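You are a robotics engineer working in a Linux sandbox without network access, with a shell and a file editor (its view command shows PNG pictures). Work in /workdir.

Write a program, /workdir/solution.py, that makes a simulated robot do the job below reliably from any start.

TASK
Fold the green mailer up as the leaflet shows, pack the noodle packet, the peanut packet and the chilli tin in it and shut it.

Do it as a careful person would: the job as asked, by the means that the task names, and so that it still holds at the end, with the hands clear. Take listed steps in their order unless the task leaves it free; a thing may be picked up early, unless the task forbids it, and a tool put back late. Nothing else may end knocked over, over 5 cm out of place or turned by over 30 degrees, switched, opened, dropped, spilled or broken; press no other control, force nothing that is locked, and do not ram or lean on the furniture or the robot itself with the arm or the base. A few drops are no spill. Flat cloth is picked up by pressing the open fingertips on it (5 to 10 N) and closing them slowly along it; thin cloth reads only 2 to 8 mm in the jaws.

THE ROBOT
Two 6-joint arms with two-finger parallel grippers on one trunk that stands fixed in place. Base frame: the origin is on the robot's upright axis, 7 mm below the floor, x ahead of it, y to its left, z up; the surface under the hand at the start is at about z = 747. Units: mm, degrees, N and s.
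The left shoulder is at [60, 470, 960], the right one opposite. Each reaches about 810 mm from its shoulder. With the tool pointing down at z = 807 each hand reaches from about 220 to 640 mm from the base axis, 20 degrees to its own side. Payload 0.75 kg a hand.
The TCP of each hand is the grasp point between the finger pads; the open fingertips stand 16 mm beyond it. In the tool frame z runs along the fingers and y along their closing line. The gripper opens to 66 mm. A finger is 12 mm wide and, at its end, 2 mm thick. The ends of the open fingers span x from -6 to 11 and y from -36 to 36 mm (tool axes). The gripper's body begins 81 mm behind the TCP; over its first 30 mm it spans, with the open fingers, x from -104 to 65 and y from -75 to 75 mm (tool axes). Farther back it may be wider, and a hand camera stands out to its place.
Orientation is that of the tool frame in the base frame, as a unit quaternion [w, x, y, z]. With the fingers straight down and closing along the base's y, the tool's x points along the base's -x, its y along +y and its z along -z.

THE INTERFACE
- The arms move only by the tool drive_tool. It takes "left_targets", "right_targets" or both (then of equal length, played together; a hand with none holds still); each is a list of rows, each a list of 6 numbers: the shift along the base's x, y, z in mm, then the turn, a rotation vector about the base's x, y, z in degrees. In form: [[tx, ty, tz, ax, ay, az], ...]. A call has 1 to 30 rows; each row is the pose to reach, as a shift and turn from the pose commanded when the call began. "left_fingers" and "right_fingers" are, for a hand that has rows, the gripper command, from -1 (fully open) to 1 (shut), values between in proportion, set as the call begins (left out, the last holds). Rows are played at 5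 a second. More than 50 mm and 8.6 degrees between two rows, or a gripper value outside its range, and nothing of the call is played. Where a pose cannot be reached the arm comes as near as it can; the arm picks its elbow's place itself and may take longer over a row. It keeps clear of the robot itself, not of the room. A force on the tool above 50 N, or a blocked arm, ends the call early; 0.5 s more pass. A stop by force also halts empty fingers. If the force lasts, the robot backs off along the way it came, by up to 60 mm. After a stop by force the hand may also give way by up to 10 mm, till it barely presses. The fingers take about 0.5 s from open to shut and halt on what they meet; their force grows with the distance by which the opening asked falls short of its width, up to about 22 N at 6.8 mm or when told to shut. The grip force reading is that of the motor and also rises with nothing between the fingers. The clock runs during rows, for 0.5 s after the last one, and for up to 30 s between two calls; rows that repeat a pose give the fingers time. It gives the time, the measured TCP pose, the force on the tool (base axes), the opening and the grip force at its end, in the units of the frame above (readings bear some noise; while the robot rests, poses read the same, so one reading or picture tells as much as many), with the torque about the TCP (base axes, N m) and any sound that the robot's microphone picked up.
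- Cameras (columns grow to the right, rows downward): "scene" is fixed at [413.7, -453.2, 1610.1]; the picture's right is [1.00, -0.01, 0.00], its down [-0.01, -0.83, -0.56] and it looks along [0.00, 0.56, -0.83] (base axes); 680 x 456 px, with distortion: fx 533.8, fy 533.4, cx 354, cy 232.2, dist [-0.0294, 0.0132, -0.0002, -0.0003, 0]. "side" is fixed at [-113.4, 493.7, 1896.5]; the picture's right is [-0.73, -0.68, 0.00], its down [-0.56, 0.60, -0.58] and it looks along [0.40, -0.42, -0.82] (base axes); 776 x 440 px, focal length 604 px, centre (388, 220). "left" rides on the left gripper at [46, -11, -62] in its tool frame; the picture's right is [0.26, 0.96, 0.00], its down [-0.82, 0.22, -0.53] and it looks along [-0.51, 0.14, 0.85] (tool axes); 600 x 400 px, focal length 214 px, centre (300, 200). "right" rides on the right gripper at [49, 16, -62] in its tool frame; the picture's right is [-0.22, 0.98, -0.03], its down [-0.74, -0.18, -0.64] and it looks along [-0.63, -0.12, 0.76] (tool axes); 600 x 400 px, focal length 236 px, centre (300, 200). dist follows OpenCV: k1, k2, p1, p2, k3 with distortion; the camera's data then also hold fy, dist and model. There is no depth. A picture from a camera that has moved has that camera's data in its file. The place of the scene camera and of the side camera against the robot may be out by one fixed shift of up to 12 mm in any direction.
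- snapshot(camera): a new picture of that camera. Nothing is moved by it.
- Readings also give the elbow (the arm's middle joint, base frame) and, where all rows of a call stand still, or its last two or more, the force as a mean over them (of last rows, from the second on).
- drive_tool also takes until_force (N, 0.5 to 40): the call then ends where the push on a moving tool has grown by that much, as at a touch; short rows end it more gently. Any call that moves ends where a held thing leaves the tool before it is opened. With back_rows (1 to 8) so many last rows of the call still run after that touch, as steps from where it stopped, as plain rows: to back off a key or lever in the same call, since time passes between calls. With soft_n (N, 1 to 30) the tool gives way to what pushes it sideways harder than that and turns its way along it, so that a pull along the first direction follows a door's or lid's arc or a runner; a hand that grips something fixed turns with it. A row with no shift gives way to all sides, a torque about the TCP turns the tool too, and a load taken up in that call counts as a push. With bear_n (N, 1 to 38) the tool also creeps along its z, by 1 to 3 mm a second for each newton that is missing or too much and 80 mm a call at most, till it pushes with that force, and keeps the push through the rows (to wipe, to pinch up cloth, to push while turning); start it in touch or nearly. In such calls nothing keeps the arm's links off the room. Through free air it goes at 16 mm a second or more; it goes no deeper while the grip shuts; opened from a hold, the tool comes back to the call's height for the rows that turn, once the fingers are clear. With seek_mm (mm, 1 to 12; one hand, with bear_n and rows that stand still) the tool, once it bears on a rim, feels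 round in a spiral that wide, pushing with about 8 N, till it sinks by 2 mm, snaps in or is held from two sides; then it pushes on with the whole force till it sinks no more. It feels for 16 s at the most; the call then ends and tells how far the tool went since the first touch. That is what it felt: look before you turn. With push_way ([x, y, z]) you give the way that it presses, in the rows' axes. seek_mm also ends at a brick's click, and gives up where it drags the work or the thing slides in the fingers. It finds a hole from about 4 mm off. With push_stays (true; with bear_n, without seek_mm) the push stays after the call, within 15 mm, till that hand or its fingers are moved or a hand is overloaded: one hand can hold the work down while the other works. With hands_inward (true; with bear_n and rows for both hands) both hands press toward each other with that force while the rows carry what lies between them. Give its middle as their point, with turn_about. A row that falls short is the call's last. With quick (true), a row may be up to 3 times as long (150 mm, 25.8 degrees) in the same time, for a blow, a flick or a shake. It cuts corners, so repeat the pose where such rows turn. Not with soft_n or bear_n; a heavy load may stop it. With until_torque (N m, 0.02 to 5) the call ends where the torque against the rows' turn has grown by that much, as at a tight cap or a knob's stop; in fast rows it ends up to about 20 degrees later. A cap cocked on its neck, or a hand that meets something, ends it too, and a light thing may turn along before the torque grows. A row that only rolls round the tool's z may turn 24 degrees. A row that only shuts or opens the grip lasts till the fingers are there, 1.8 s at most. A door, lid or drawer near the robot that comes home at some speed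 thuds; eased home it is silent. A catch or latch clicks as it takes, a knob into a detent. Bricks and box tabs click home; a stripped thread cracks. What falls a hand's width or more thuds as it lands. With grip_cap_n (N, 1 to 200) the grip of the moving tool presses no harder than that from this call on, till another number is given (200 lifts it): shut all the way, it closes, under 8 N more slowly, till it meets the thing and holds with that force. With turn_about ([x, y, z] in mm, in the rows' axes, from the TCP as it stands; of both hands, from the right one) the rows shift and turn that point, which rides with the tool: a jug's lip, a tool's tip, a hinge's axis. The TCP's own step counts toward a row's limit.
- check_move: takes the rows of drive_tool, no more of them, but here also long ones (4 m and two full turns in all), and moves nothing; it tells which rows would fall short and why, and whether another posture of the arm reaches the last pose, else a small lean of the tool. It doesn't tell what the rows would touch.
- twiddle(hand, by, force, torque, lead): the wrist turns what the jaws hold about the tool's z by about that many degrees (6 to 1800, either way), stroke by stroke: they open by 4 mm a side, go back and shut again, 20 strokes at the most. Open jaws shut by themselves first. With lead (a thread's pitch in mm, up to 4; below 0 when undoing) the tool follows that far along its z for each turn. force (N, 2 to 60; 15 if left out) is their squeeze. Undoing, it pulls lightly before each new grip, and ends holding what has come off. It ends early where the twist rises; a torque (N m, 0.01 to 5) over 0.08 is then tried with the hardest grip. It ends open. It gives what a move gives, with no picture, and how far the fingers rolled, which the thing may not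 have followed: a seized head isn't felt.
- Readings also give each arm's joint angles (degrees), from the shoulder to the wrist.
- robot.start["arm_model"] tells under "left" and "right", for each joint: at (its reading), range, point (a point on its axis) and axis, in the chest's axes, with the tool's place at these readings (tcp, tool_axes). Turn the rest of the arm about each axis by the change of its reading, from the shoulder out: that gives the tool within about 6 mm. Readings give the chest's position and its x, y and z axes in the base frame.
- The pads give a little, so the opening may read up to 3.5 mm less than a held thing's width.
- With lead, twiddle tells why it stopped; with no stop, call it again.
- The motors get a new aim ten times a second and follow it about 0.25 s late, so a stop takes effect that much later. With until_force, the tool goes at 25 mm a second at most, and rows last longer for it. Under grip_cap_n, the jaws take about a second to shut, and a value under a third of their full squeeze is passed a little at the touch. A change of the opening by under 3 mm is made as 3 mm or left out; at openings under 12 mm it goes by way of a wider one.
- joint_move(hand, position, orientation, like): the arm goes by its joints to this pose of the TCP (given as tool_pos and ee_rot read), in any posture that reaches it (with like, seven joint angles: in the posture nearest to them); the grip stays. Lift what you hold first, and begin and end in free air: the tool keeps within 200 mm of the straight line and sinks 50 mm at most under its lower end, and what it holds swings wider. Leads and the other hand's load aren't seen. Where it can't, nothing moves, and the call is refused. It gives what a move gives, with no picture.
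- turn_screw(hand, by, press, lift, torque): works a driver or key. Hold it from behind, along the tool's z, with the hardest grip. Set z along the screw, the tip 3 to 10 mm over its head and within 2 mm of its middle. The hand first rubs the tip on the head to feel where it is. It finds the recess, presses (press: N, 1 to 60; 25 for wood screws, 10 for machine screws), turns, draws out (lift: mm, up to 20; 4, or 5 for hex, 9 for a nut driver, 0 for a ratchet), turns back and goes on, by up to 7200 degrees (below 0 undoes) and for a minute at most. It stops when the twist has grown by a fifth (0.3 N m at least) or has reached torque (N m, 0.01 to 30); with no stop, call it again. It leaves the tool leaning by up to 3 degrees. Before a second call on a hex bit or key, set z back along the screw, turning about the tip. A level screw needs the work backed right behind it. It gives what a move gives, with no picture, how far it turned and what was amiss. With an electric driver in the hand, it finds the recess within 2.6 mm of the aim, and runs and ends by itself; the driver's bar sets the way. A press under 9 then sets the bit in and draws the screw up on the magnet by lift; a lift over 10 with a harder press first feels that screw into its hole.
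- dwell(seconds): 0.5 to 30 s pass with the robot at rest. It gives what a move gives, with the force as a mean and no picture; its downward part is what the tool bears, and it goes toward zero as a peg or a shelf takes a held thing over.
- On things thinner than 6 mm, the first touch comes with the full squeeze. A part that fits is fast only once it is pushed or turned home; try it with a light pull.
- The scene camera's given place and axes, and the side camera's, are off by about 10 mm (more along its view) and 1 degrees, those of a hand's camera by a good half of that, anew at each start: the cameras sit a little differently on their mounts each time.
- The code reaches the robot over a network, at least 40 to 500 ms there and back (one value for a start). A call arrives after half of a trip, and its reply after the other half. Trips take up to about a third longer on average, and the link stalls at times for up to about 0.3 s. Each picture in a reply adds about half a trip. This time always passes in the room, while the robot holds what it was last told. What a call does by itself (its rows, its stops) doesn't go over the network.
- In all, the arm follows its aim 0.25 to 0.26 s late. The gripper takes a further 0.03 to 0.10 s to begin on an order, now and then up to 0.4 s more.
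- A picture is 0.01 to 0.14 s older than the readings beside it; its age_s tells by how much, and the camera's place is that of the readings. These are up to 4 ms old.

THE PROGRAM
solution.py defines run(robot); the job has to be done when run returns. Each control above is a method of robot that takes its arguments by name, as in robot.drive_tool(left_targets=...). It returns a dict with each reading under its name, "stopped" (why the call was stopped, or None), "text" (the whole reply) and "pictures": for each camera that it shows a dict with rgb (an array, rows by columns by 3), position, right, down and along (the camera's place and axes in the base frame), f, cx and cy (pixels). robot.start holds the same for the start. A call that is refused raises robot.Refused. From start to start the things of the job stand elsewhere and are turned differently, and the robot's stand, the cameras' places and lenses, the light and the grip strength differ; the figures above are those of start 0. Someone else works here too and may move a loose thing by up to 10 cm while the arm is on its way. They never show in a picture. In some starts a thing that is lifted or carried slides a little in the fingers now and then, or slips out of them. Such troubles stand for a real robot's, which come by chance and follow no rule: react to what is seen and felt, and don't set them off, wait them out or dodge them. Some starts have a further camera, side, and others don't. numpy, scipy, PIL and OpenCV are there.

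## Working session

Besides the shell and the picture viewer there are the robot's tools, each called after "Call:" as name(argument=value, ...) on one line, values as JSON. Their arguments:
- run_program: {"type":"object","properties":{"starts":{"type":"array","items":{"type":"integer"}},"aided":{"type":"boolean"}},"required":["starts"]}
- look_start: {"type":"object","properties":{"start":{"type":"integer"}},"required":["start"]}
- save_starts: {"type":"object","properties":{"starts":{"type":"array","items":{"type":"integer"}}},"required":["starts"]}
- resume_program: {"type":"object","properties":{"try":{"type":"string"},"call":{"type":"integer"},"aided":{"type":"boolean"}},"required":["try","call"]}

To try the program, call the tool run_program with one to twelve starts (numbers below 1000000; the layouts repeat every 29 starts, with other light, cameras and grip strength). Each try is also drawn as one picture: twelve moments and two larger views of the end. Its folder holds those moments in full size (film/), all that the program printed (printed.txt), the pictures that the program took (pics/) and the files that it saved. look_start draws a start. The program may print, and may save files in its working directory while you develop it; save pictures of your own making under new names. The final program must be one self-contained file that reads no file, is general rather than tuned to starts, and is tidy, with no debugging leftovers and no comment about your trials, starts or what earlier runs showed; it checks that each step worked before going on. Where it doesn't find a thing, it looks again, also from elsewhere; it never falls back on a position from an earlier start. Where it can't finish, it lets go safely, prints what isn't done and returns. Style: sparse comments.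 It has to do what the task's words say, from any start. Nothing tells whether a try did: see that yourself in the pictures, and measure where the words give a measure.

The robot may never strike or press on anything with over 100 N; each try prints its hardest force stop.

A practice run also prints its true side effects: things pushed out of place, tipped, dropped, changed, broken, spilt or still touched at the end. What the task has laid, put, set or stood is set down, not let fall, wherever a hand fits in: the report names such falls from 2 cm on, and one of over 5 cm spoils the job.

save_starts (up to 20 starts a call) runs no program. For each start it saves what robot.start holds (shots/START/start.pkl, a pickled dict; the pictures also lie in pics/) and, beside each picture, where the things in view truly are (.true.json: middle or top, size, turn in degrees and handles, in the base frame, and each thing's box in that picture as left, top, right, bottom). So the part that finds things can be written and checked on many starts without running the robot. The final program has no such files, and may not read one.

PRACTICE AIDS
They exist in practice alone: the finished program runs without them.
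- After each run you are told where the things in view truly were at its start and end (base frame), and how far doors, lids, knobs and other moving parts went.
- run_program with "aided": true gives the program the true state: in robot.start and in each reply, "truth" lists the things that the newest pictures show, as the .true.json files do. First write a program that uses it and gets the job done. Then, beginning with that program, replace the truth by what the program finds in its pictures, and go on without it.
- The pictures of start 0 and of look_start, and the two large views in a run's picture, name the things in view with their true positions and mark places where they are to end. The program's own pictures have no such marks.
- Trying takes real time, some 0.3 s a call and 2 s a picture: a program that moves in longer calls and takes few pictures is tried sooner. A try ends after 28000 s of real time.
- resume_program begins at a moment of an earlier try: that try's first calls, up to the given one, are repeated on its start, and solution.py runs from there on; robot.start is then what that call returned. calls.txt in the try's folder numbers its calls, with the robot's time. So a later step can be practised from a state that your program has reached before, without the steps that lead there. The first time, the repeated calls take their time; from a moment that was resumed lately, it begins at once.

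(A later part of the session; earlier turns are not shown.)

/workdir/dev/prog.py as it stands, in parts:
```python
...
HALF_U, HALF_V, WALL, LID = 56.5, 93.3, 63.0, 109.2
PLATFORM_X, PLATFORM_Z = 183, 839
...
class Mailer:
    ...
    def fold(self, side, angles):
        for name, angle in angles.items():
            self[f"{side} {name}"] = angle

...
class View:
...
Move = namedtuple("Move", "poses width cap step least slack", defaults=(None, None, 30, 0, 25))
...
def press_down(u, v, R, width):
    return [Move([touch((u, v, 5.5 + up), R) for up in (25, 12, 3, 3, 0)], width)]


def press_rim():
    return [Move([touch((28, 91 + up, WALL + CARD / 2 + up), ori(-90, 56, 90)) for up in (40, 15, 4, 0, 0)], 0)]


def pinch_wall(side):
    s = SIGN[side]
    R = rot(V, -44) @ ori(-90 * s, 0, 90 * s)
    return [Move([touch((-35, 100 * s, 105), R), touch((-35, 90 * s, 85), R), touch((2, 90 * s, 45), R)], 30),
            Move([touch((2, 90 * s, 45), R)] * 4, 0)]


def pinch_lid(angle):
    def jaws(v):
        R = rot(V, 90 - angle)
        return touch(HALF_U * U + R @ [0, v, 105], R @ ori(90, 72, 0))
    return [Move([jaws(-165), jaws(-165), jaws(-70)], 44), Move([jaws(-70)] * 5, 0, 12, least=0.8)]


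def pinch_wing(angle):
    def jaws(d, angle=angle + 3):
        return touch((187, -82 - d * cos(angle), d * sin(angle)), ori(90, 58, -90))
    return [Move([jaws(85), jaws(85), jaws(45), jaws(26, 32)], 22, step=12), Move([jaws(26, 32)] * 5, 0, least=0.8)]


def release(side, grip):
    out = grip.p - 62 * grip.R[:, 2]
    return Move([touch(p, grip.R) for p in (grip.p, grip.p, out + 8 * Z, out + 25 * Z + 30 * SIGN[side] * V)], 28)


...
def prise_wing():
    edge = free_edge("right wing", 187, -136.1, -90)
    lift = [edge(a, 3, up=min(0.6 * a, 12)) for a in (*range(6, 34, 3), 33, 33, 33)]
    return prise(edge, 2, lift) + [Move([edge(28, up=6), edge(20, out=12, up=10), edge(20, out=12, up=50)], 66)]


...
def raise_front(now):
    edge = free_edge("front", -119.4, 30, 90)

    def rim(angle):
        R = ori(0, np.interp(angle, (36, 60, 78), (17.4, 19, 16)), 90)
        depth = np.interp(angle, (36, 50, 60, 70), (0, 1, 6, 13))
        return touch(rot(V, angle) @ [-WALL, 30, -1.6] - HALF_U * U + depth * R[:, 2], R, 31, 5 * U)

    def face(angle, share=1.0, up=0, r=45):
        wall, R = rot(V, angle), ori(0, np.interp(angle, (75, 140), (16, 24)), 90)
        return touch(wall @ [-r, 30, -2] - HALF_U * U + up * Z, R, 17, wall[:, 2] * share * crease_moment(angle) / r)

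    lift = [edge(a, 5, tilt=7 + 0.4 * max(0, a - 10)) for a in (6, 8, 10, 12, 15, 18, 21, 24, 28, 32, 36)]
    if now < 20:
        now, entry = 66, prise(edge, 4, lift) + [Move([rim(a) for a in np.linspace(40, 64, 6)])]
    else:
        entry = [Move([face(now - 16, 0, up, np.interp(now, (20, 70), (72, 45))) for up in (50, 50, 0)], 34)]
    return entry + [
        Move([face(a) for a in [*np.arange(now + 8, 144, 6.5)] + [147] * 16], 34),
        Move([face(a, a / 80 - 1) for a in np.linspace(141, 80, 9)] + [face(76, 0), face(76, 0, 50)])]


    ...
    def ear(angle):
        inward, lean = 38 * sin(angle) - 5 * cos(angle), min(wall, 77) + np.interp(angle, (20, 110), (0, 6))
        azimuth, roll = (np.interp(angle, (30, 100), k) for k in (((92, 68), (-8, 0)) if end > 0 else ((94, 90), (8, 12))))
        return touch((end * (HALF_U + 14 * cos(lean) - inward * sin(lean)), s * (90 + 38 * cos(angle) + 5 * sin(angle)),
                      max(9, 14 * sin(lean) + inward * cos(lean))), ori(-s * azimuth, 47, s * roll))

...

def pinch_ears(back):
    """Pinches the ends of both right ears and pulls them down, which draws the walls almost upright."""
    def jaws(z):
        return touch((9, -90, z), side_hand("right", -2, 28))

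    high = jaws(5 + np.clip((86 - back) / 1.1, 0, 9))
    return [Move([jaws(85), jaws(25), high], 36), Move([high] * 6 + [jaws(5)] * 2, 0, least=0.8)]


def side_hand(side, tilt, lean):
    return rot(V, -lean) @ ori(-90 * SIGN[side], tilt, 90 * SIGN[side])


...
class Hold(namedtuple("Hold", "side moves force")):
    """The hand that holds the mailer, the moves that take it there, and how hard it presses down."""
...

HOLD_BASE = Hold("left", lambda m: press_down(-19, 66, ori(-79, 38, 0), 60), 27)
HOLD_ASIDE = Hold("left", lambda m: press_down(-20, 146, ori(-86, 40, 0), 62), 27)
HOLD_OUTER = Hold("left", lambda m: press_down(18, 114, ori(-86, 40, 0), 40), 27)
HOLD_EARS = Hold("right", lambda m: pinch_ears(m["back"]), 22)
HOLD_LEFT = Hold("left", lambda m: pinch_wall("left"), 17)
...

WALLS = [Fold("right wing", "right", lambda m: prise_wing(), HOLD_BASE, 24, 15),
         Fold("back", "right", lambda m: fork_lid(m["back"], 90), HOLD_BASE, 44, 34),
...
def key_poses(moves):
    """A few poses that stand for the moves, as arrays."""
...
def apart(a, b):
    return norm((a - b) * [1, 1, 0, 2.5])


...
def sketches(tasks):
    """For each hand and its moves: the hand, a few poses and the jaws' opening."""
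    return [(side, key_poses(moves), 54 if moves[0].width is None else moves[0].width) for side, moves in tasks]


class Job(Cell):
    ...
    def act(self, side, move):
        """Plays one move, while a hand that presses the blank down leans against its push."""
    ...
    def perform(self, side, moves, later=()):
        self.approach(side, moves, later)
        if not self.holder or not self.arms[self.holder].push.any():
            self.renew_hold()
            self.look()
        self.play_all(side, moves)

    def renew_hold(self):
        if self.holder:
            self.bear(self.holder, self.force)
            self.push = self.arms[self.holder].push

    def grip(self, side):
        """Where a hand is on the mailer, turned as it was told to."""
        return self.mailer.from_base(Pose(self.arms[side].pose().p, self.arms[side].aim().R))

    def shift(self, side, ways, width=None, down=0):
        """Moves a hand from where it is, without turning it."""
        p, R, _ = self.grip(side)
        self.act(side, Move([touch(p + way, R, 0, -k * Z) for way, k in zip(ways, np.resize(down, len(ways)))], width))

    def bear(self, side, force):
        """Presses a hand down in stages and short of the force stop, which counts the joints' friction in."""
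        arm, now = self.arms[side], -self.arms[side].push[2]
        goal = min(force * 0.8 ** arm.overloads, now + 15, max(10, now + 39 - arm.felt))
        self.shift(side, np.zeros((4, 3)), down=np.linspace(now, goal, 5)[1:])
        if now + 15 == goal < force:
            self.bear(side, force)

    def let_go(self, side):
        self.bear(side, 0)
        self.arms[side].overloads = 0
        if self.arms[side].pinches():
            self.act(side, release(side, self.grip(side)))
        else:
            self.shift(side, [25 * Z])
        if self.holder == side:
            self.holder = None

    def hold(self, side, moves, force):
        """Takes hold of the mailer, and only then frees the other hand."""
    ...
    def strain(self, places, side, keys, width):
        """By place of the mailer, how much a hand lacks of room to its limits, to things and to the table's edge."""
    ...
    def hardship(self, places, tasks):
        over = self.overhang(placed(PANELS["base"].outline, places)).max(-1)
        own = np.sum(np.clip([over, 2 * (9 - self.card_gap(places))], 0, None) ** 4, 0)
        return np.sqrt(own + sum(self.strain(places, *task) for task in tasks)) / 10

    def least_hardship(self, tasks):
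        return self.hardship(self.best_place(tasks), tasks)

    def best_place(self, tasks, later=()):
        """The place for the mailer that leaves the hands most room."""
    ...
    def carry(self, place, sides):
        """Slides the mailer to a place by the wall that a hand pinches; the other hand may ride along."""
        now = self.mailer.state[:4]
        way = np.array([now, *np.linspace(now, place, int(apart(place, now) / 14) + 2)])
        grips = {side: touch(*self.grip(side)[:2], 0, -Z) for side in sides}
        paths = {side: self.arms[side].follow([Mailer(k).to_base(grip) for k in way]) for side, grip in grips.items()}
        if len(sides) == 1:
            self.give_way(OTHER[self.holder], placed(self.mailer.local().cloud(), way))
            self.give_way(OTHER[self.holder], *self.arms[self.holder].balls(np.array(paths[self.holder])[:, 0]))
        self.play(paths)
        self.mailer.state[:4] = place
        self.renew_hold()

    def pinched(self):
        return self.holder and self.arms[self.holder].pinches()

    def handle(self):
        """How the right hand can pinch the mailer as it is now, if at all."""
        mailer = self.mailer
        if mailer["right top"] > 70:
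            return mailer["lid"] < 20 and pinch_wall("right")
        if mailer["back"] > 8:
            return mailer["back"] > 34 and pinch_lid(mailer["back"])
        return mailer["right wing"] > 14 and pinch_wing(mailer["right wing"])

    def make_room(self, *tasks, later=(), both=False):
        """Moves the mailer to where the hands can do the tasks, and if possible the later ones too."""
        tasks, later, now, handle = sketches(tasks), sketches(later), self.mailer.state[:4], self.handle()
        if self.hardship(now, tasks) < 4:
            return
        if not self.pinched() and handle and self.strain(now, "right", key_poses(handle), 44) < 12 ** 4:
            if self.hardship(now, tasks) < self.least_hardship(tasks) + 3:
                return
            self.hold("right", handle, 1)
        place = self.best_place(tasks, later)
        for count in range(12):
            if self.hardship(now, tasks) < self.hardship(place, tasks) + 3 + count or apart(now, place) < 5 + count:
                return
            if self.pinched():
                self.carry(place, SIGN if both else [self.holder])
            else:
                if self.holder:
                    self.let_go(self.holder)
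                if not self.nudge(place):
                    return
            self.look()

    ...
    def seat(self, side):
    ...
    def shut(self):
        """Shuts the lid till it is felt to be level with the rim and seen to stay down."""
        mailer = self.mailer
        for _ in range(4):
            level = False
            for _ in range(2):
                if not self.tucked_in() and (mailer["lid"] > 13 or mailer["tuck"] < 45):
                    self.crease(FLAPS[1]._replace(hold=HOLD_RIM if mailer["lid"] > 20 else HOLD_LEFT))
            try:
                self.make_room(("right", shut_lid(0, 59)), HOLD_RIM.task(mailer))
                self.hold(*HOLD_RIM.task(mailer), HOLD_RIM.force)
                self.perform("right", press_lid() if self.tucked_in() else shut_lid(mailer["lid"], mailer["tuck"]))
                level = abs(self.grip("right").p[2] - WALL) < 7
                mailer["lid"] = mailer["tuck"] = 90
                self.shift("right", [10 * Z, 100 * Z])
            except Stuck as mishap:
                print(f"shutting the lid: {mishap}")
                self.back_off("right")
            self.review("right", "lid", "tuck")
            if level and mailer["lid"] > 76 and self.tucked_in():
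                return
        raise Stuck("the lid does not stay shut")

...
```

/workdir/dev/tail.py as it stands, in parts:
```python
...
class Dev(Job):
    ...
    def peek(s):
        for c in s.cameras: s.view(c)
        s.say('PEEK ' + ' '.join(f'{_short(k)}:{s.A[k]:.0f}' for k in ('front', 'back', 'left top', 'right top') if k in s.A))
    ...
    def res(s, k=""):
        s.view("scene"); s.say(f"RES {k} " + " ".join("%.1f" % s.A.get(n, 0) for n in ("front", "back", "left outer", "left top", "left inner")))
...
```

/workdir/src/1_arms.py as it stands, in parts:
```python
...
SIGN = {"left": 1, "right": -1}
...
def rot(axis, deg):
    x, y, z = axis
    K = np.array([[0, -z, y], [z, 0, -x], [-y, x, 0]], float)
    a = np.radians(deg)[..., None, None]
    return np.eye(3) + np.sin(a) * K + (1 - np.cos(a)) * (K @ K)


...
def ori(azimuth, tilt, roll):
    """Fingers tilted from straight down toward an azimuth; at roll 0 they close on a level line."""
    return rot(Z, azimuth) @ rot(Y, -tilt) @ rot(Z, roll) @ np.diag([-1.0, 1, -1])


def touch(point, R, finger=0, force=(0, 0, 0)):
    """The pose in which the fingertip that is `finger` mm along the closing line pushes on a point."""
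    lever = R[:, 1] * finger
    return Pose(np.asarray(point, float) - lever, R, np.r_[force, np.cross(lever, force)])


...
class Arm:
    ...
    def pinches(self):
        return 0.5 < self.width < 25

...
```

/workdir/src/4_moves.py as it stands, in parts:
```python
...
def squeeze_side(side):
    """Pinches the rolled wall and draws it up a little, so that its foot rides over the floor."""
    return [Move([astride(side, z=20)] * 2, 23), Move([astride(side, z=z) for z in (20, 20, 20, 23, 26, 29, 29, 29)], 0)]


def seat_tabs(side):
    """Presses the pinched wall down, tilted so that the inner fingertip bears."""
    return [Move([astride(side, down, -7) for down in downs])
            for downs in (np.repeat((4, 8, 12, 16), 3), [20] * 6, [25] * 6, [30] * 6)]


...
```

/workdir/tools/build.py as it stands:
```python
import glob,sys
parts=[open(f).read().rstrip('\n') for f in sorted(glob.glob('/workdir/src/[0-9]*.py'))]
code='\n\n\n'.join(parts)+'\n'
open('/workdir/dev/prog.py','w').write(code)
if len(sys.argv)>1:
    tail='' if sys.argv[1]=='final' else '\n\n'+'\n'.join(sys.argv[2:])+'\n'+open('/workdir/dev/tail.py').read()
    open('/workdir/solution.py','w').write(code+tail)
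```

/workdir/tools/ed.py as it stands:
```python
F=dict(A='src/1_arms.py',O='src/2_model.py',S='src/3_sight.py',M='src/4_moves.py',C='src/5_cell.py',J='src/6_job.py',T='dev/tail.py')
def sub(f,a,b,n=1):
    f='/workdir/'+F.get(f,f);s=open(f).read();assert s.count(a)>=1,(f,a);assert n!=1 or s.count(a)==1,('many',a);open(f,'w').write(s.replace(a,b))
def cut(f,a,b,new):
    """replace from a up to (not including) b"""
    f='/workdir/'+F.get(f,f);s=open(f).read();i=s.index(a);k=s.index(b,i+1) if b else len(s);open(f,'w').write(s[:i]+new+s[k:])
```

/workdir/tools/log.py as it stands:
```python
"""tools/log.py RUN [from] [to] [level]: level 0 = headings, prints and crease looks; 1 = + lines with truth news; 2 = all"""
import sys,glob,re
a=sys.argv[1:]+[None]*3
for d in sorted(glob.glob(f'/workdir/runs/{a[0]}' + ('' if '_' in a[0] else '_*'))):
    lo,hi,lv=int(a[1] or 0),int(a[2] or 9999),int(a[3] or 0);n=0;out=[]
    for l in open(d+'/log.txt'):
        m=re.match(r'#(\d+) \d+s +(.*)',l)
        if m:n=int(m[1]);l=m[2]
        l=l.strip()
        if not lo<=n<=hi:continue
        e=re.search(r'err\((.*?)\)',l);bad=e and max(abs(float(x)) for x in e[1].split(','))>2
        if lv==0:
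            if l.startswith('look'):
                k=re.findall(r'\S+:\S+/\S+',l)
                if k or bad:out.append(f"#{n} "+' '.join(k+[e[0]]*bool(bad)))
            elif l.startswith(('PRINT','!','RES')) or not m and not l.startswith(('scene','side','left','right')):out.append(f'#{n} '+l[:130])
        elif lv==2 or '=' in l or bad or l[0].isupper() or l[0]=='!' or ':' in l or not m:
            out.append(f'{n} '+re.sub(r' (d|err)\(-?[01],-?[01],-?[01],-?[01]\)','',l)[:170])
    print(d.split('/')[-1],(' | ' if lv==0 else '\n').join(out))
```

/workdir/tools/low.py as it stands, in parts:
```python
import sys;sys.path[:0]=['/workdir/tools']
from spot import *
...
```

```bash
cd /workdir && cat > /tmp/e1.py <<'EOF'
import sys; sys.path.insert(0,'/workdir/tools')
from ed import *
# 1 front overbend, front ear
sub('M','[*np.arange(now + 8, 144, 6.5)] + [147] * 16]','[*np.arange(now + 8, 147, 6.5)] + [150] * 16]')
sub('M','np.linspace(141, 80, 9)','np.linspace(144, 80, 9)')
cut('M','def pinch_ears(back):','def side_hand(','''def on_ears(u, z, lean):
    return touch((u, -90, z), side_hand("right", -2, lean))


def draw_back_ear(back):
    """Pinches the end of the right back ear and pulls it down, which draws its wall almost upright."""
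    high = on_ears(9, 5 + np.clip((86 - back) / 1.1, 0, 9), 28)
    return [Move([on_ears(9, 85, 28), on_ears(9, 25, 28), high], 36), Move([high] * 6 + [on_ears(9, 5, 28)] * 2, 0, least=0.8)]


def draw_front_ear():
    """Goes over from the back ear and does the same to the front ear."""
    high = on_ears(-4, 16, 18)
    return [Move([on_ears(9, 7, 28), on_ears(4, 16, 22), high], 16), Move([high] * 4 + [on_ears(-4, 5, 18)] * 2, 0)]


''')
sub('M','pinch_ears(m["back"])','draw_back_ear(m["back"])')
sub('M','HOLD_EARS','HOLD_EAR',0); sub('J','HOLD_EARS','HOLD_EAR',0)
# 2 carry
sub('J','way = np.array([now, *np.linspace(now, place, int(apart(place, now) / 14) + 2)])','way = np.array([now, *np.linspace(now, place, int(apart(place, now) / 14) + 2) + [0, 0, 4, 0], place])')
# 3 rim
cut('M','def press_rim():','def pinch_wall','''def press_rim():
    return [Move([touch((28, 88.5 + up, 69 + up), ori(-90, 72, 0)) for up in (40, 15, 4, 0, 0)], 0)]


''')
sub('J','''        if self.arms[side].pinches():
            self.act(side, release(side, self.grip(side)))
        else:
            self.shift(side, [25 * Z])''','''        if self.arms[side].pinches():
            self.act(side, release(side, self.grip(side)))
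        else:
            self.shift(side, [16 * (Z - self.grip(side).R[:, 2])])''')
sub('J','''                mailer["lid"] = mailer["tuck"] = 90
''','''                mailer["lid"] = mailer["tuck"] = 90
                self.let_go("left")
''')
# 4 flat hold
sub('M','HOLD_BASE = Hold(','HOLD_FLAT = Hold("left", lambda m: press_down(np.clip(PLATFORM_X + 98 - m["x"], -19, 41), 66, ori(-79, 38, 0), 60), 27)\nHOLD_BASE = Hold(')
sub('M','prise_wing(), HOLD_BASE','prise_wing(), HOLD_FLAT')
# 5 rim stage, handles
sub('M','[Move([rim(a) for a in np.linspace(40, 64, 6)])]','[Move([rim(a) for a in np.linspace(40, 64, 6)], slack=7.5)]')
cut('M','def pinch_lid(angle):','def pinch_wing','''def pinch_lid(side, angle):
    def jaws(v):
        R = rot(V, 90 - angle)
        return touch(HALF_U * U + R @ [0, SIGN[side] * v, 105], R @ ori(-90 * SIGN[side], 72, 0))
    return [Move([jaws(165), jaws(165), jaws(70)], 44), Move([jaws(70)] * 5, 0, 12, least=0.8)]


''')
cut('J','    def handle(self):','        place = self.best_place(tasks, later)','''    def handles(self):
        """The hands and moves by which the mailer can be pinched as it is now."""
        mailer = self.mailer
        if mailer["back"] < 8 and mailer["right wing"] > 14:
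            yield "right", pinch_wing(mailer["right wing"])
        for side in ("right", "left"):
            if mailer["back"] > 34 and mailer["lid"] < 20:
                yield side, pinch_wall(side) if mailer[side + " top"] > 70 else pinch_lid(side, mailer["back"])

    def make_room(self, *tasks, later=(), both=False):
        """Moves the mailer to where the hands can do the tasks, and if possible the later ones too."""
        tasks, later, now = sketches(tasks), sketches(later), self.mailer.state[:4]
        if self.hardship(now, tasks) < 4:
            return
        for side, moves in self.handles():
            if not self.pinched() and self.strain(now, side, key_poses(moves), 44) < 12 ** 4:
                if self.hardship(now, tasks) < self.least_hardship(tasks) + 3:
                    return
                self.hold(side, moves, 1)
''')
EOF
python3 /tmp/e1.py && cat > dev/t.py <<'EOF'
def TRY(j):
    j.mailer.fold("left", {"top": 81, "inner": 99}); j.mailer["back"] = j.mailer["front"] = 86
    j.clicks = 0
    j.res("before")
    for m in draw_front_ear():
        j.act("right", m); j.res("move")
    j.renew_hold(); j.res("held"); j.peek()
    j.seat("left"); j.res("seated")
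    j.hold("left", None, 12); j.res("end")
EOF
python3 tools/build.py dev "RESUME=('142_start5',4,360)" "$(cat dev/t.py)"; python3 tools/log.py 142_start5 350 375 2; cat tools/spot.py
```

```text
142_start5 350 r(14,-101,4) e(0,0,-0) L(-1,-1,-25) w2 F31
352 look (330,-148,749,0) d(-3,-15,0,6)
353 l(14,72,48) e(7,1,5) L(-4,5,-2) w64 Lbe=99 Ltop=71 Lfe=98 Linner=22
354 l(13,73,43) e(7,1,6) L(3,-8,-4) w54 Lbe=104 Linner=39
355 l(8,77,32) e(4,1,2) L(1,-3,-5) w41 Lbe=93 Ltop=67 Lfe=95 Linner=69
356 l(6,81,27) e(4,2,1) L(-2,2,1) w32 Ltop=65 Lfe=91 Linner=86
357 !  stopped in row 3 (left hand): the held thing left the tool; the commanded pose is now the measured one Lbe=90 Linner=100
358 l(4,86,21) e(3,2,-3) L(-6,9,5) w22 Linner=102
359 l(-4,88,21) e(-1,-2,1) L(-3,6,3) w22 Ltop=63 Linner=106
360 l(-4,91,23) e(-1,1,-6) L(-2,4,5) w8 Linner=118
361 l(-4,92,20) e(-1,2,-7) L(0,0,-13) w10
362 l(-4,92,20) e(-1,2,-7) L(0,1,-17) w10
363 l(-4,92,18) e(-1,2,-9) L(3,-5,-26) w10 F39
364 l(-4,92,12) e(-1,2,-15) L(-3,6,-23) w10 F32 front=82 Linner=115
365 l(-5,92,16) e(-1,-1,4) L(6,-10,-6) w9 M=331,-148,751,0,2
366 l(-5,91,13) e(0,0,-3) L(-2,3,2) w26 M=331,-148,749,0,0 Ltop=60 Linner=111
368 look (331,-148,749,-0) front:86/82
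369 l(-5,92,82) e(-2,2,-4) L(0,0,3) w26 Louter=52 Ltop=40 Lfe=88 Linner=69
370 l(-4,92,85) e(-1,1,-1) L(2,-4,-0) w0
371 l(-4,93,81) e(-1,2,-5) L(1,-1,2) w0
372 l(-3,92,82) e(0,1,-4) L(0,-1,1) w26
372 PRINT locking the left side: the tabs did not click
373 l(-25,91,130) e(-4,1,-3) L(1,-1,0) w66
374 r(6,-88,4) e(0,0,0) L(0,0,-22) w2 F33
375 l(-26,92,128) e(-1,1,-3) L(-2,4,3) w66
"""load(RUN, n) -> Dev-like Job at that spot (offline)"""
import sys,glob,pickle;sys.path[:0]=['/workdir/dev']
import prog
from prog import *
np.set_printoptions(precision=1,suppress=True,linewidth=200)
class Mock:
    class Refused(Exception):pass
    def __init__(s,st):s.start=st
def _unpack(t):
    k, v = t
    return Block(*v) if k == 'Block' else Pose(*v) if k == 'Pose' else Mailer(v) if k == 'Mailer' else {a: _unpack(b) for a, b in v.items()} if k == 'dict' else v
def load(run,n,cls=None):
    d=glob.glob(f'/workdir/runs/{run}'+('' if '_' in run else '_*'))[0]
    st,marks=pickle.load(open(d+'/marks.pkl','rb'));sp=None
    with open(d+'/spots.pkl','rb') as f:
        while f.peek(1):
            x=pickle.load(f)
            if x[0]<=n:sp=x
    s=(cls or Job)(Mock(st));d=sp[1]
    s.__dict__.update({k: _unpack(v) for k, v in d[0].items()})
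    for h, a in s.arms.items(): a.__dict__.update({k: _unpack(v) for k, v in d[1][h].items()})
    for k, c in s.cameras.items():
        c.fix[:] = d[2][k]['fix'][1]; c.__dict__.update({a: _unpack(b) for a, b in d[2][k].items() if a != 'fix'})
    for v in s.first.values(): v.place()
    return s
```

Call:
resume_program(try="142_start5", call=360, aided=true)

```text
start 5: the program ran to its end; ended at 568 s after 2 calls; force stops 1, the hardest at 63 N; side effects: kit box right back ear is still touched; kit box left side is still touched; kit box left inner is still touched; picture: runs/143_start5/film.png
truly, at the start (base frame, mm): green mailer middle [383.0, -274.0, 749.0], turned -59.0 degrees; noodle packet middle [352.0, 73.0, 764.0], turned -56.0 degrees; green mailer inside top [386.0, -272.0, 750.0], turned -59.0 degrees; peanut packet middle [461.0, 92.0, 763.0], turned -143.0 degrees; chilli tin middle [570.0, 63.0, 764.0], turned -34.0 degrees; green mailer right back ear middle [516.0, -329.0, 749.0], turned to 0.0 degrees (shut 90.0, open 0.0); green mailer back wall middle [459.0, -229.0, 749.0], turned to -0.0 degrees (shut 90.0, open 0.0); green mailer right outer wall middle [447.0, -381.0, 749.0], turned to -0.0 degrees (shut 90.0, open 0.0); green mailer right wall top middle [464.0, -411.0, 749.0], turned to 0.0 degrees (shut 90.0, open 0.0); green mailer right lid wing middle [587.0, -275.0, 749.0], turned to 0.0 degrees (shut 90.0, open 0.0); small goods board middle [470.0, 64.0, 751.0], turned -107.0 degrees; green mailer lid middle [533.0, -185.0, 749.0], turned to -0.0 degrees (shut 90.0, open 0.0); green mailer right inner wall middle [482.0, -441.0, 749.0], turned to 0.0 degrees (shut 90.0, open 0.0); green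 mailer right front ear middle [367.0, -417.0, 749.0], turned to -0.0 degrees (shut 90.0, open 0.0); green mailer front wall middle [307.0, -318.0, 749.0], turned to 0.0 degrees (shut 90.0, open 0.0); green mailer left back ear middle [399.0, -131.0, 749.0], turned to 0.0 degrees (shut 90.0, open 0.0)
truly, at the end (base frame, mm): green mailer middle [332.0, -148.0, 750.0], turned -90.0 degrees; noodle packet middle [352.0, 74.0, 764.0], turned -56.0 degrees; green mailer inside top [336.0, -148.0, 751.0], turned -90.0 degrees; peanut packet middle [461.0, 93.0, 763.0], turned -143.0 degrees; chilli tin middle [570.0, 63.0, 764.0], turned -34.0 degrees; green mailer left inner wall middle [332.0, -61.0, 786.0], turned to 118.1 degrees (shut 90.0, open 0.0); green mailer left outer wall middle [332.0, -55.0, 783.0], turned to 90.3 degrees (shut 90.0, open 0.0); green mailer left front ear middle [296.0, -58.0, 784.0], turned to 89.9 degrees (shut 90.0, open 0.0); green mailer left wall top middle [332.0, -59.0, 815.0], turned to 61.6 degrees (shut 90.0, open 0.0); green mailer right back ear middle [366.0, -238.0, 781.0], turned to 90.4 degrees (shut 90.0, open 0.0); green mailer right outer wall middle [331.0, -273.0, 751.0], turned to 4.2 degrees (shut 90.0, open 0.0); green mailer right front ear middle [295.0, -237.0, 782.0], turned to 91.3 degrees (shut 90.0, open 0.0); green mailer left back ear middle [366.0, -58.0, 783.0], turned to 89.9 degrees (shut 90.0, open 0.0); green mailer right wall top middle [331.0, -307.0, 753.0], turned to 0.0 degrees (shut 90.0, open 0.0); green mailer front wall middle [271.0, -148.0, 781.0], turned to 81.4 degrees (shut 90.0, open 0.0); green mailer right inner wall middle [331.0, -342.0, 755.0], turned to 0.0 degrees (shut 90.0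, open 0.0)
truly, parts that move: green mailer right back ear turns from 90 (shut) to 0 (open) degrees: 0 at the start, -21.1 to 172 on the way, 90.4 at the end; green mailer back wall turns from 90 (shut) to 0 (open) degrees: -0 at the start, -0 to 89 on the way, 84.8 at the end; green mailer right outer wall turns from 90 (shut) to 0 (open) degrees: -0 at the start, -0.1 to 20.3 on the way, 4.2 at the end; green mailer right wall top turns from 90 (shut) to 0 (open) degrees: 0 at the start, 0 to 0 on the way, 0 at the end; green mailer right lid wing turns from 90 (shut) to 0 (open) degrees: 0 at the start, -9.4 to 56 on the way, 3.1 at the end; green mailer lid turns from 90 (shut) to 0 (open) degrees: -0 at the start, -5.8 to 2.5 on the way, -0.4 at the end; green mailer right inner wall turns from 90 (shut) to 0 (open) degrees: 0 at the start, 0 to 0 on the way, 0 at the end; green mailer right front ear turns from 90 (shut) to 0 (open) degrees: -0 at the start, -27.8 to 172 on the way, 91.3 at the end
STUCK step 4: stopped in row 2 (right hand): the force on the tool passed its limit at 63 N (the readings are from after the stop); the commanded pose
marks 0:0 1:49 2:147 3:186 4:360 sim 568 real 4
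```

```bash
cd /workdir && cat runs/143_start5/log.txt | cut -c1-250 && python3 tools/log.py 142_start5 318 352 2
```

```text
#360 567s STEP 4 locking the left side
#361 567s RES before 81.3 84.8 90.3 61.7 118.0
#362 568s !  stopped in row 2 (right hand): the force on the tool passed its limit at 63 N (the readings are from after the stop); the commanded pose is now the measured one Rbe=90
#362 568s   r(7,-91,6) e(0,0,0) L(0,0,0) w4
PRINT STUCK step 4: stopped in row 2 (right hand): the force on the tool passed its limit at 63 N (the readings are from after the stop); the commanded pose is now the measured one
PRINT marks 0:0 1:49 2:147 3:186 4:360 sim 568 real 4
142_start5 318 l(-55,75,49) e(3,1,3) L(3,-20,-9) w40 front=75 Lfe=122
319 l(-56,74,47) e(0,0,2) L(3,-20,-6) w5 front=87 Lfe=172
320 l(-49,150,44) e(3,0,-2) L(0,-4,-5) w48 front=80 Lfe=92
321 go1 l(-100,233,235) e(0,0,-2) L(0,3,1) w48
324 look (402,-230,749,15) Lfe:90/91
324 STEP 4 locking the left side
324 PLACE (323,-209,749,-15)
324 PLACE (329,-216,749,4)
326 r(9,-93,5) e(-1,0,-1) L(-6,-3,-14) w2 M=349,-214,749,-6,0 Rfe=83
327 r(9,-93,4) e(0,0,-0) L(6,3,-28) w2
330 look (348,-215,749,-6) d(19,1,0,-10)
332 r(8,-94,5) e(0,0,-1) L(4,2,-23) w2 M=332,-215,749,4,0
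333 r(8,-94,4) e(0,0,-0) L(4,2,-28) w2
336 look (331,-216,749,4) d(2,0,0,-0)
337 go1 l(1,254,110) e(1,0,-0) L(0,-1,-1) w48
338 l(2,249,37) e(2,0,1) L(4,-8,-3) w0
339 r(7,-95,5) e(0,0,1) L(-5,-2,-14) w2 M=332,-221,781,4,20 Router=20
340 l(1,206,35) e(1,0,1) L(-1,1,0) w0
341 r(7,-94,5) e(0,0,0) L(5,2,-19) w2 M=332,-215,752,4,2 Router=3 Louter=14 Ltop=7 Linner=6
342 r(7,-94,5) e(0,0,-0) L(-13,-7,-13) w2 F32
344 look (331,-219,749,4) d(0,-3,0,1) err(0,-3,-2,1) Louter:21/14
345 l(5,162,81) e(2,3,-3) L(-5,8,4) w30 M=332,-215,750,4,1 Louter=52 Ltop=12
346 l(8,98,86) e(2,1,2) L(4,-11,-1) w66 Louter=91 Ltop=16 Linner=10
347 l(19,76,53) e(12,7,1) L(0,-7,-4) w66 Lbe=145 Louter=93 Ltop=62 Lfe=108 Linner=12
347 PLACE (333,-133,749,-6)
349 r(14,-101,5) e(0,0,-0) L(0,0,-19) w2 M=331,-147,749,0,0 Rbe=94 Rfe=93 Lbe=93 Louter=90 Ltop=60 Lfe=95 Linner=7
350 r(14,-101,4) e(0,0,-0) L(-1,-1,-25) w2 F31
352 look (330,-148,749,0) d(-3,-15,0,6)
```

```bash
cd /workdir && cat > /tmp/e1.py <<'EOF'
import sys; sys.path.insert(0,'/workdir/tools')
from ed import *
sub('M','[Move([on_ears(9, 7, 28), on_ears(4, 16, 22), high], 16),','[Move([on_ears(4, 16, 22), high], 16),')
EOF
python3 /tmp/e1.py && cat > dev/t.py <<'EOF'
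def TRY(j):
    j.mailer.fold("left", {"top": 81, "inner": 99}); j.mailer["back"] = j.mailer["front"] = 86
    j.clicks = 0
    j.res("before")
    j.bear("right", 0); j.res("unloaded")
    j.shift("right", [4 * Z], 16); j.res("open")
    for m in draw_front_ear():
        j.act("right", m); j.res("move")
    j.renew_hold(); j.res("held"); j.peek()
    j.seat("left"); j.res("seated")
    j.hold("left", None, 12); j.res("end")
EOF
python3 tools/build.py dev "RESUME=('142_start5',4,360)" "$(cat dev/t.py)"
```

```text
(no output)
```

Call:
resume_program(try="142_start5", call=360, aided=true)

```text
start 5: the program ran to its end; ended at 595 s after 27 calls; force stops 0; side effects: kit box right front ear is still touched; picture: runs/144_start5/film.png
truly, at the start (base frame, mm): green mailer middle [383.0, -274.0, 749.0], turned -59.0 degrees; noodle packet middle [352.0, 73.0, 764.0], turned -56.0 degrees; green mailer inside top [386.0, -272.0, 750.0], turned -59.0 degrees; peanut packet middle [461.0, 92.0, 763.0], turned -143.0 degrees; chilli tin middle [570.0, 63.0, 764.0], turned -34.0 degrees; green mailer right back ear middle [516.0, -329.0, 749.0], turned to 0.0 degrees (shut 90.0, open 0.0); green mailer back wall middle [459.0, -229.0, 749.0], turned to -0.0 degrees (shut 90.0, open 0.0); green mailer right outer wall middle [447.0, -381.0, 749.0], turned to -0.0 degrees (shut 90.0, open 0.0); green mailer right wall top middle [464.0, -411.0, 749.0], turned to 0.0 degrees (shut 90.0, open 0.0); green mailer right lid wing middle [587.0, -275.0, 749.0], turned to 0.0 degrees (shut 90.0, open 0.0); small goods board middle [470.0, 64.0, 751.0], turned -107.0 degrees; green mailer lid middle [533.0, -185.0, 749.0], turned to -0.0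 degrees (shut 90.0, open 0.0); green mailer right inner wall middle [482.0, -441.0, 749.0], turned to 0.0 degrees (shut 90.0, open 0.0); green mailer right front ear middle [367.0, -417.0, 749.0], turned to -0.0 degrees (shut 90.0, open 0.0); green mailer front wall middle [307.0, -318.0, 749.0], turned to 0.0 degrees (shut 90.0, open 0.0); green mailer left back ear middle [399.0, -131.0, 749.0], turned to 0.0 degrees (shut 90.0, open 0.0)
truly, at the end (base frame, mm): green mailer middle [332.0, -147.0, 749.0], turned -89.0 degrees; noodle packet middle [352.0, 74.0, 764.0], turned -56.0 degrees; peanut packet middle [461.0, 93.0, 763.0], turned -143.0 degrees; chilli tin middle [570.0, 63.0, 764.0], turned -34.0 degrees; green mailer right front ear middle [303.0, -239.0, 778.0], turned to 86.8 degrees (shut 90.0, open 0.0); green mailer left inner wall middle [331.0, -44.0, 814.0], turned to 70.8 degrees (shut 90.0, open 0.0); green mailer right outer wall middle [334.0, -272.0, 751.0], turned to 4.3 degrees (shut 90.0, open 0.0); green mailer right back ear middle [370.0, -235.0, 782.0], turned to 92.8 degrees (shut 90.0, open 0.0); green mailer left wall top middle [330.0, -14.0, 801.0], turned to 39.8 degrees (shut 90.0, open 0.0); green mailer right wall top middle [335.0, -307.0, 754.0], turned to 0.0 degrees (shut 90.0, open 0.0); green mailer left front ear middle [301.0, -57.0, 778.0], turned to 89.5 degrees (shut 90.0, open 0.0); green mailer left back ear middle [367.0, -57.0, 782.0], turned to 89.7 degrees (shut 90.0, open 0.0); green mailer left outer wall middle [330.0, -34.0, 773.0], turned to 51.0 degrees (shut 90.0, open 0.0); green mailer left lid wing middle [405.0, -41.0, 865.0], turned to 1.0 degrees (shut 90.0, open 0.0); green mailer right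 inner wall middle [335.0, -341.0, 756.0], turned to 0.0 degrees (shut 90.0, open 0.0); green mailer front wall middle [277.0, -148.0, 780.0], turned to 92.4 degrees (shut 90.0, open 0.0)
truly, parts that move: green mailer right back ear turns from 90 (shut) to 0 (open) degrees: 0 at the start, 0 to 94 on the way, 92.8 at the end; green mailer back wall turns from 90 (shut) to 0 (open) degrees: -0 at the start, -0 to 84.8 on the way, 81.8 at the end; green mailer right outer wall turns from 90 (shut) to 0 (open) degrees: -0 at the start, -0 to 4.3 on the way, 4.3 at the end; green mailer right wall top turns from 90 (shut) to 0 (open) degrees: 0 at the start, 0 to 0 on the way, 0 at the end; green mailer right lid wing turns from 90 (shut) to 0 (open) degrees: 0 at the start, 0 to 0 on the way, 0 at the end; green mailer lid turns from 90 (shut) to 0 (open) degrees: -0 at the start, -0 to -0 on the way, -0 at the end; green mailer right inner wall turns from 90 (shut) to 0 (open) degrees: 0 at the start, 0 to 0 on the way, 0 at the end; green mailer right front ear turns from 90 (shut) to 0 (open) degrees: -0 at the start, -0 to 92.9 on the way, 86.8 at the end
STUCK step 4: the tabs did not click
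marks 0:0 1:49 2:147 3:186 4:360 sim 594 real 76
```

```bash
cd /workdir && cat runs/144_start5/log.txt | cut -c1-250
```

```text
#360 567s STEP 4 locking the left side
#361 567s RES before 81.3 84.8 90.3 61.7 118.0
#362 569s   r(6,-87,5) e(0,0,1) L(0,0,-3) w2
#363 569s RES unloaded 81.4 84.6 90.3 61.1 118.6
#364 570s   r(8,-91,8) e(2,-4,-1) L(0,2,-1) w16 M=334,-145,751,0,1
#365 570s RES open 81.4 84.6 90.4 60.9 118.7
#366 571s   r(-4,-91,15) e(0,-1,-1) L(-2,-2,0) w16
#367 571s RES move 81.4 84.6 90.4 60.8 118.8
#368 573s   r(-2,-87,13) e(2,3,8) L(4,3,-14) w2 M=336,-145,751,0,1 front=84
#369 573s RES move 84.2 84.6 90.4 61.0 118.6
#370 575s   r(-1,-90,10) e(1,-3,-3) L(-5,-2,1) w2 Rfe=88 front=87
#371 575s RES held 86.9 84.6 90.4 61.1 118.5
#375 575s PEEK front:87 back:85 Ltop:61 Rtop:0
#376 579s   l(-2,94,20) e(1,3,-7) L(1,-2,-15) w10 M=335,-146,749,1,0
#377 580s   l(-2,94,20) e(1,3,-7) L(1,-2,-19) w10 F30 Linner=116
#378 582s   l(-2,94,19) e(1,4,-8) L(-1,0,-22) w10 F31 front=89 Ltop=66
#379 584s   l(-3,95,13) e(0,4,-14) L(-3,4,-23) w10 F34 Linner=113
#380 586s   l(-3,94,13) e(-1,-1,-0) L(1,-1,2) w9 Ltop=68
#381 587s   l(-2,94,14) e(1,1,1) L(0,0,-2) w26 back=82 front=91 Ltop=62 Linner=110
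#383 587s look (333,-147,749,0) d(3,1,0,0) err(1,-1,0,0) front:86/91 back:86/82
#384 589s   l(-4,93,80) e(-1,2,-6) L(-1,1,1) w26 M=332,-147,749,1,0 Lbe=87 Louter=52 Ltop=40 Linner=71
#385 590s   l(-5,92,82) e(-2,1,-4) L(-1,3,3) w0
#386 593s   l(-4,93,79) e(-1,3,-7) L(0,1,4) w0 Lbe=90 Louter=50
#387 594s   l(-3,92,83) e(0,2,-3) L(-1,2,2) w26
PRINT STUCK step 4: the tabs did not click
PRINT marks 0:0 1:49 2:147 3:186 4:360 sim 594 real 76
```

```bash
cd /workdir && cat tools/seat.py && python3 tools/seat.py 140 | cut -c1-200 && python3 tools/seat.py 142 | cut -c1-200
```

```text
"""tools/seat.py RUN...: state before each seat_tabs and whether it clicked"""
import sys,glob,re
for r in sys.argv[1:]:
  for d in sorted(glob.glob(f'/workdir/runs/{r}'+('' if '_' in r else '_*'))):
    A={};o=[];step=0;last=None;pend=None;n=0
    for l in open(d+'/log.txt'):
        m=re.search(r'STEP (\d)',l)
        if m:step=int(m[1]);n=0
        for k,v in re.findall(r' (\w+)=(-?\d+)(?=\s)',l):A[k]=int(v)
        if step not in(4,5):continue
        S='L' if step==4 else 'R';m=re.match(r'#(\d+) \d+s +'+S.lower()+r'\((.*?)\) e\((.*?)\).* w(\d+)',l)
        st=lambda:f"t{A.get(S+'top')}/{A.get(S+'top',0)+A.get(S+'inner',0)} f{A.get('front')} b{A.get('back')}"
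        if m and last and last>15 and 6<int(m[4])<=12 and not pend and n<1:pend=1;n+=1;o.append(f"{S}#{m[1]} {st()} e({m[3]})")
        if m:last=int(m[4])
        if re.search(r'! click',l):o.append('CL'*l.count('click')+f"@{l.split()[0]} t{A.get(S+'top')}")
        if 'PRINT' in l and pend:o.append('FAIL');pend=None
        if 'STEP' in l:pend=None
    print(d.split('/')[-1],' '.join(o))
140_start0 L#291 t69/180 f84 b85 e(0,-1,-5) CLCL@#294 t79 R#439 t72/180 f88 b87 e(-1,3,-0) CLCL@#440 t80
140_start1 L#276 t71/180 f82 b87 e(2,0,-0) CLCL@#287 t94 R#317 t72/181 f88 b87 e(1,-1,-3) CLCL@#318 t80
140_start10 L#292 t71/180 f83 b88 e(1,-2,-1) CLCL@#295 t80 R#325 t70/180 f88 b88 e(-2,-1,-3) CLCL@#328 t78
140_start11 L#298 t69/180 f85 b85 e(2,-1,-2) CLCL@#309 t86 R#337 t71/180 f88 b87 e(0,-1,-4) CLCL@#340 t78
140_start12 L#302 t69/180 f83 b87 e(0,-1,-2) CLCL@#313 t81 R#346 t72/180 f87 b87 e(1,1,1) CLCL@#349 t80
140_start13 L#464 t71/180 f84 b82 e(3,-1,0) CLCL@#475 t80 R#509 t70/178 f88 b87 e(1,0,0) CLCL@#510 t80
140_start15 L#324 t69/180 f81 b86 e(-1,1,-7) CLCL@#335 t80 R#368 t70/180 f88 b86 e(1,1,2) CLCL@#372 t78
140_start2 
140_start22 
140_start3 L#280 t70/180 f82 b86 e(-1,-1,-7) CLCL@#284 t80 R#319 t70/180 f87 b86 e(-2,-1,-3) CLCL@#321 t78
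140_start5 
140_start7 L#310 t68/180 f86 b88 e(-1,-1,-5) CLCL@#321 t93 R#351 t69/180 f88 b88 e(-1,0,-3) CLCL@#356 t80
142_start14 L#270 t69/180 f85 b90 e(0,-1,-2) CLCL@#281 t85 R#338 t75/181 f88 b90 e(-1,1,-1) CLCL@#339 t82
142_start16 
142_start17 L#305 t70/180 f84 b88 e(-1,1,-4) CLCL@#316 t90 R#376 t69/179 f88 b88 e(-1,1,-1) CLCL@#377 t81
142_start18 L#507 t59/179 f80 b85 e(-2,-1,-5) FAIL
142_start19 L#323 t69/180 f82 b88 e(1,-2,-3) CLCL@#334 t80 R#388 t70/180 f88 b88 e(1,0,-2) CLCL@#390 t78
142_start21 L#331 t66/181 f80 b88 e(-1,-2,-4) FAIL
142_start22 
142_start23 L#420 t66/180 f80 b83 e(4,-1,-5) FAIL
142_start4 
142_start5 L#360 t63/181 f80 b86 e(-1,1,-6) FAIL
142_start6 L#289 t75/181 f85 b89 e(2,0,-4) CLCL@#290 t81 R#352 t69/180 f88 b89 e(-1,0,-2) CLCL@#365 t84
142_start9 L#294 t70/181 f80 b89 e(4,-3,-0) CLCL@#305 t83 R#360 t71/180 f88 b89 e(1,1,2) CLCL@#362 t79
```

```bash
cd /workdir && cat tools/raw.py | head -30; ls runs/144_start5/pics
```

```text
import sys;sys.path.insert(0,'/workdir/tools')
from views import *
T=[];L=[]
for a in sys.argv[1:]:
    run,N=a.split(':');N=[int(k) for k in N.split(',')]
    for r in records(run):
        if r['n'] in N:T.append(cv2.resize(cv2.imdecode(r['data']['rgb'],1)[...,::-1],(420,280),interpolation=cv2.INTER_AREA));L.append(f"{run[4:]} {r['n']}")
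montage(T,min(3,len(T)),1,'/workdir/view/a.png',L)
406_scene.json
406_scene.png
408_scene.json
408_scene.png
410_scene.json
410_scene.png
412_scene.json
412_scene.png
414_scene.json
414_scene.png
416_scene.json
416_scene.png
417_scene.json
417_scene.png
418_right.json
418_right.png
419_left.json
419_left.png
420_side.json
420_side.png
427_scene.json
427_scene.png
428_side.json
428_side.png
```

```bash
cd /workdir && cat > /tmp/e1.py <<'EOF'
import sys; sys.path.insert(0,'/workdir/tools')
from ed import *
cut('M','def on_ears(u, z, lean):','def side_hand(','''def pinch_ear(back):
    """Pinches the end of the right back ear and pulls it down, which draws its wall almost upright."""
    def jaws(z):
        return touch((9, -90, z), side_hand("right", -2, 28))

    high = jaws(5 + np.clip((86 - back) / 1.1, 0, 9))
    return [Move([jaws(85), jaws(25), high], 36), Move([high] * 6 + [jaws(5)] * 2, 0, least=0.8)]


def gather_ears():
    """Lays a finger on each right ear and closes the jaws a little, which draws both walls upright."""
    def jaws(up, down=0):
        return touch((0, -77, WALL + up), ori(90, 70, 0), 0, -down * Z)
    return [Move([jaws(40), jaws(15), jaws(4), jaws(0, 3), jaws(0, 6)], 66), Move([jaws(-1, 7)] * 4, 42)]


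''')
EOF
python3 /tmp/e1.py && sed -i 's/draw_back_ear(m/pinch_ear(m/' src/4_moves.py && cat > dev/t.py <<'EOF'
def TRY(j):
    j.mailer.fold("left", {"top": 81, "inner": 99}); j.mailer["back"] = j.mailer["front"] = 86
    j.clicks = 0
    j.res("before")
    j.hold("left", None, 5); j.res("left holds")
    lay, gather = gather_ears()
    j.make_room(("right", [lay]), ("left", seat_tabs("left")))
    j.perform("right", [lay]); j.res("laid")
    loosen, squeeze = squeeze_side("left")
    j.act("left", loosen); j.res("loose")
    j.act("right", gather); j.res("gathered"); j.peek()
    j.act("left", squeeze); j.res("squeezed")
    j.seat("left"); j.res("seated")
    j.let_go("right"); j.hold("left", None, 12); j.res("end")
EOF
python3 tools/build.py dev "RESUME=('142_start18',4,507)" "$(cat dev/t.py)"
```

```text
(no output)
```

Call:
resume_program(try="142_start18", call=507, aided=true)

```text
start 18: the program ran to its end; ended at 799 s after 8 calls; force stops 1, the hardest at 74 N; side effects: kit box left back ear is still touched; picture: runs/145_start18/film.png
truly, at the start (base frame, mm): green mailer middle [239.0, -179.0, 737.0], turned -102.0 degrees; noodle packet middle [289.0, 149.0, 753.0], turned 81.0 degrees; green mailer inside top [243.0, -180.0, 739.0], turned -102.0 degrees; peanut packet middle [394.0, 153.0, 752.0], turned -53.0 degrees; chilli tin middle [460.0, 112.0, 753.0], turned 160.0 degrees; small goods board middle [385.0, 134.0, 740.0], turned -99.0 degrees; green mailer lid middle [410.0, -214.0, 737.0], turned to -0.0 degrees (shut 90.0, open 0.0); green mailer back wall middle [325.0, -197.0, 737.0], turned to -0.0 degrees (shut 90.0, open 0.0); green mailer left lid wing middle [431.0, -111.0, 737.0], turned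 to 0.0 degrees (shut 90.0, open 0.0); green mailer left back ear middle [347.0, -84.0, 737.0], turned to 0.0 degrees (shut 90.0, open 0.0); green mailer tuck flap middle [491.0, -231.0, 737.0], turned to -0.0 degrees (shut 90.0, open 0.0); green mailer left inner wall middle [278.0, 11.0, 737.0], turned to 0.0 degrees (shut 90.0, open 0.0); green mailer right lid wing middle [389.0, -317.0, 737.0], turned to 0.0 degrees (shut 90.0, open 0.0); green mailer right back ear middle [300.0, -309.0, 737.0], turned to 0.0 degrees (shut 90.0, open 0.0); green mailer left wall top middle [271.0, -22.0, 737.0], turned to 0.0 degrees (shut 90.0, open 0.0); green mailer left outer wall middle [264.0, -56.0, 737.0], turned to -0.0 degrees (shut 90.0, open 0.0)
truly, at the end (base frame, mm): green mailer middle [265.0, -143.0, 738.0], turned -91.0 degrees; noodle packet middle [289.0, 157.0, 753.0], turned 80.0 degrees; green mailer inside top [269.0, -143.0, 739.0], turned -91.0 degrees; peanut packet middle [394.0, 158.0, 752.0], turned -55.0 degrees; chilli tin middle [460.0, 115.0, 753.0], turned 158.0 degrees; green mailer left back ear middle [353.0, -29.0, 737.0], turned to -0.0 degrees (shut 90.0, open 0.0); green mailer right back ear middle [350.0, -259.0, 738.0], turned to 0.1 degrees (shut 90.0, open 0.0); green mailer left outer wall middle [267.0, -18.0, 738.0], turned to 0.0 degrees (shut 90.0, open 0.0); green mailer left wall top middle [268.0, 17.0, 738.0], turned to 0.5 degrees (shut 90.0, open 0.0); green mailer back wall middle [353.0, -144.0, 738.0], turned to 0.0 degrees (shut 90.0, open 0.0); green mailer right outer wall middle [263.0, -268.0, 738.0], turned to 0.0 degrees (shut 90.0, open 0.0); green mailer left lid wing middle [441.0, -40.0, 738.0], turned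 to 0.0 degrees (shut 90.0, open 0.0); green mailer left inner wall middle [268.0, 51.0, 738.0], turned to 0.0 degrees (shut 90.0, open 0.0); green mailer right wall top middle [262.0, -303.0, 738.0], turned to -0.0 degrees (shut 90.0, open 0.0); green mailer right lid wing middle [438.0, -251.0, 740.0], turned to 6.5 degrees (shut 90.0, open 0.0); green mailer lid middle [439.0, -146.0, 738.0], turned to 0.0 degrees (shut 90.0, open 0.0)
truly, parts that move: green mailer lid turns from 90 (shut) to 0 (open) degrees: -0 at the start, -0.1 to 0.1 on the way, 0 at the end; green mailer back wall turns from 90 (shut) to 0 (open) degrees: -0 at the start, -0.1 to 0.7 on the way, 0 at the end; green mailer left lid wing turns from 90 (shut) to 0 (open) degrees: 0 at the start, 0 to 0 on the way, 0 at the end; green mailer left back ear turns from 90 (shut) to 0 (open) degrees: 0 at the start, -0.1 to 0 on the way, -0 at the end; green mailer tuck flap turns from 90 (shut) to 0 (open) degrees: -0 at the start, -0 to 0.1 on the way, 0.1 at the end; green mailer left inner wall turns from 90 (shut) to 0 (open) degrees: 0 at the start, 0 to 0 on the way, 0 at the end; green mailer right lid wing turns from 90 (shut) to 0 (open) degrees: 0 at the start, 0 to 7.7 on the way, 6.5 at the end; green mailer right back ear turns from 90 (shut) to 0 (open) degrees: 0 at the start, 0 to 1.1 on the way, 0.1 at the end
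STUCK step 4: the mailer does not look as it should
marks 0:0 1:49 2:256 3:298 4:507 sim 798 real 13
```

```bash
cd /workdir && cat runs/145_start18/log.txt | cut -c1-250
```

```text
#507 801s STEP 4 locking the left side
#508 801s RES before 81.0 0.0 0.0 0.5 0.0 M=264,-142,738,-1,0 back=0 Lbe=0 Linner=0 Rwing=6 Rbe=0 Ltop=0 Louter=0 noodle=289,157,753,80,0 peanut=394,158,752,-55,0 chilli=460,115,753,158,0
#509 796s   l(-14,95,6) e(-10,6,-18) L(30,-41,-39) w0
#510 797s   r(8,-93,6) e(1,0,1) L(4,4,-4) w0
#511 798s   r(0,-95,34) e(0,-2,-1) L(0,1,6) w0
PRINT STUCK step 4: the mailer does not look as it should
PRINT marks 0:0 1:49 2:256 3:298 4:507 sim 798 real 13
```

```bash
cd /workdir && python3 tools/build.py dev "RESUME=('142_start5',4,360)" "$(cat dev/t.py)"
```

```text
(no output)
```

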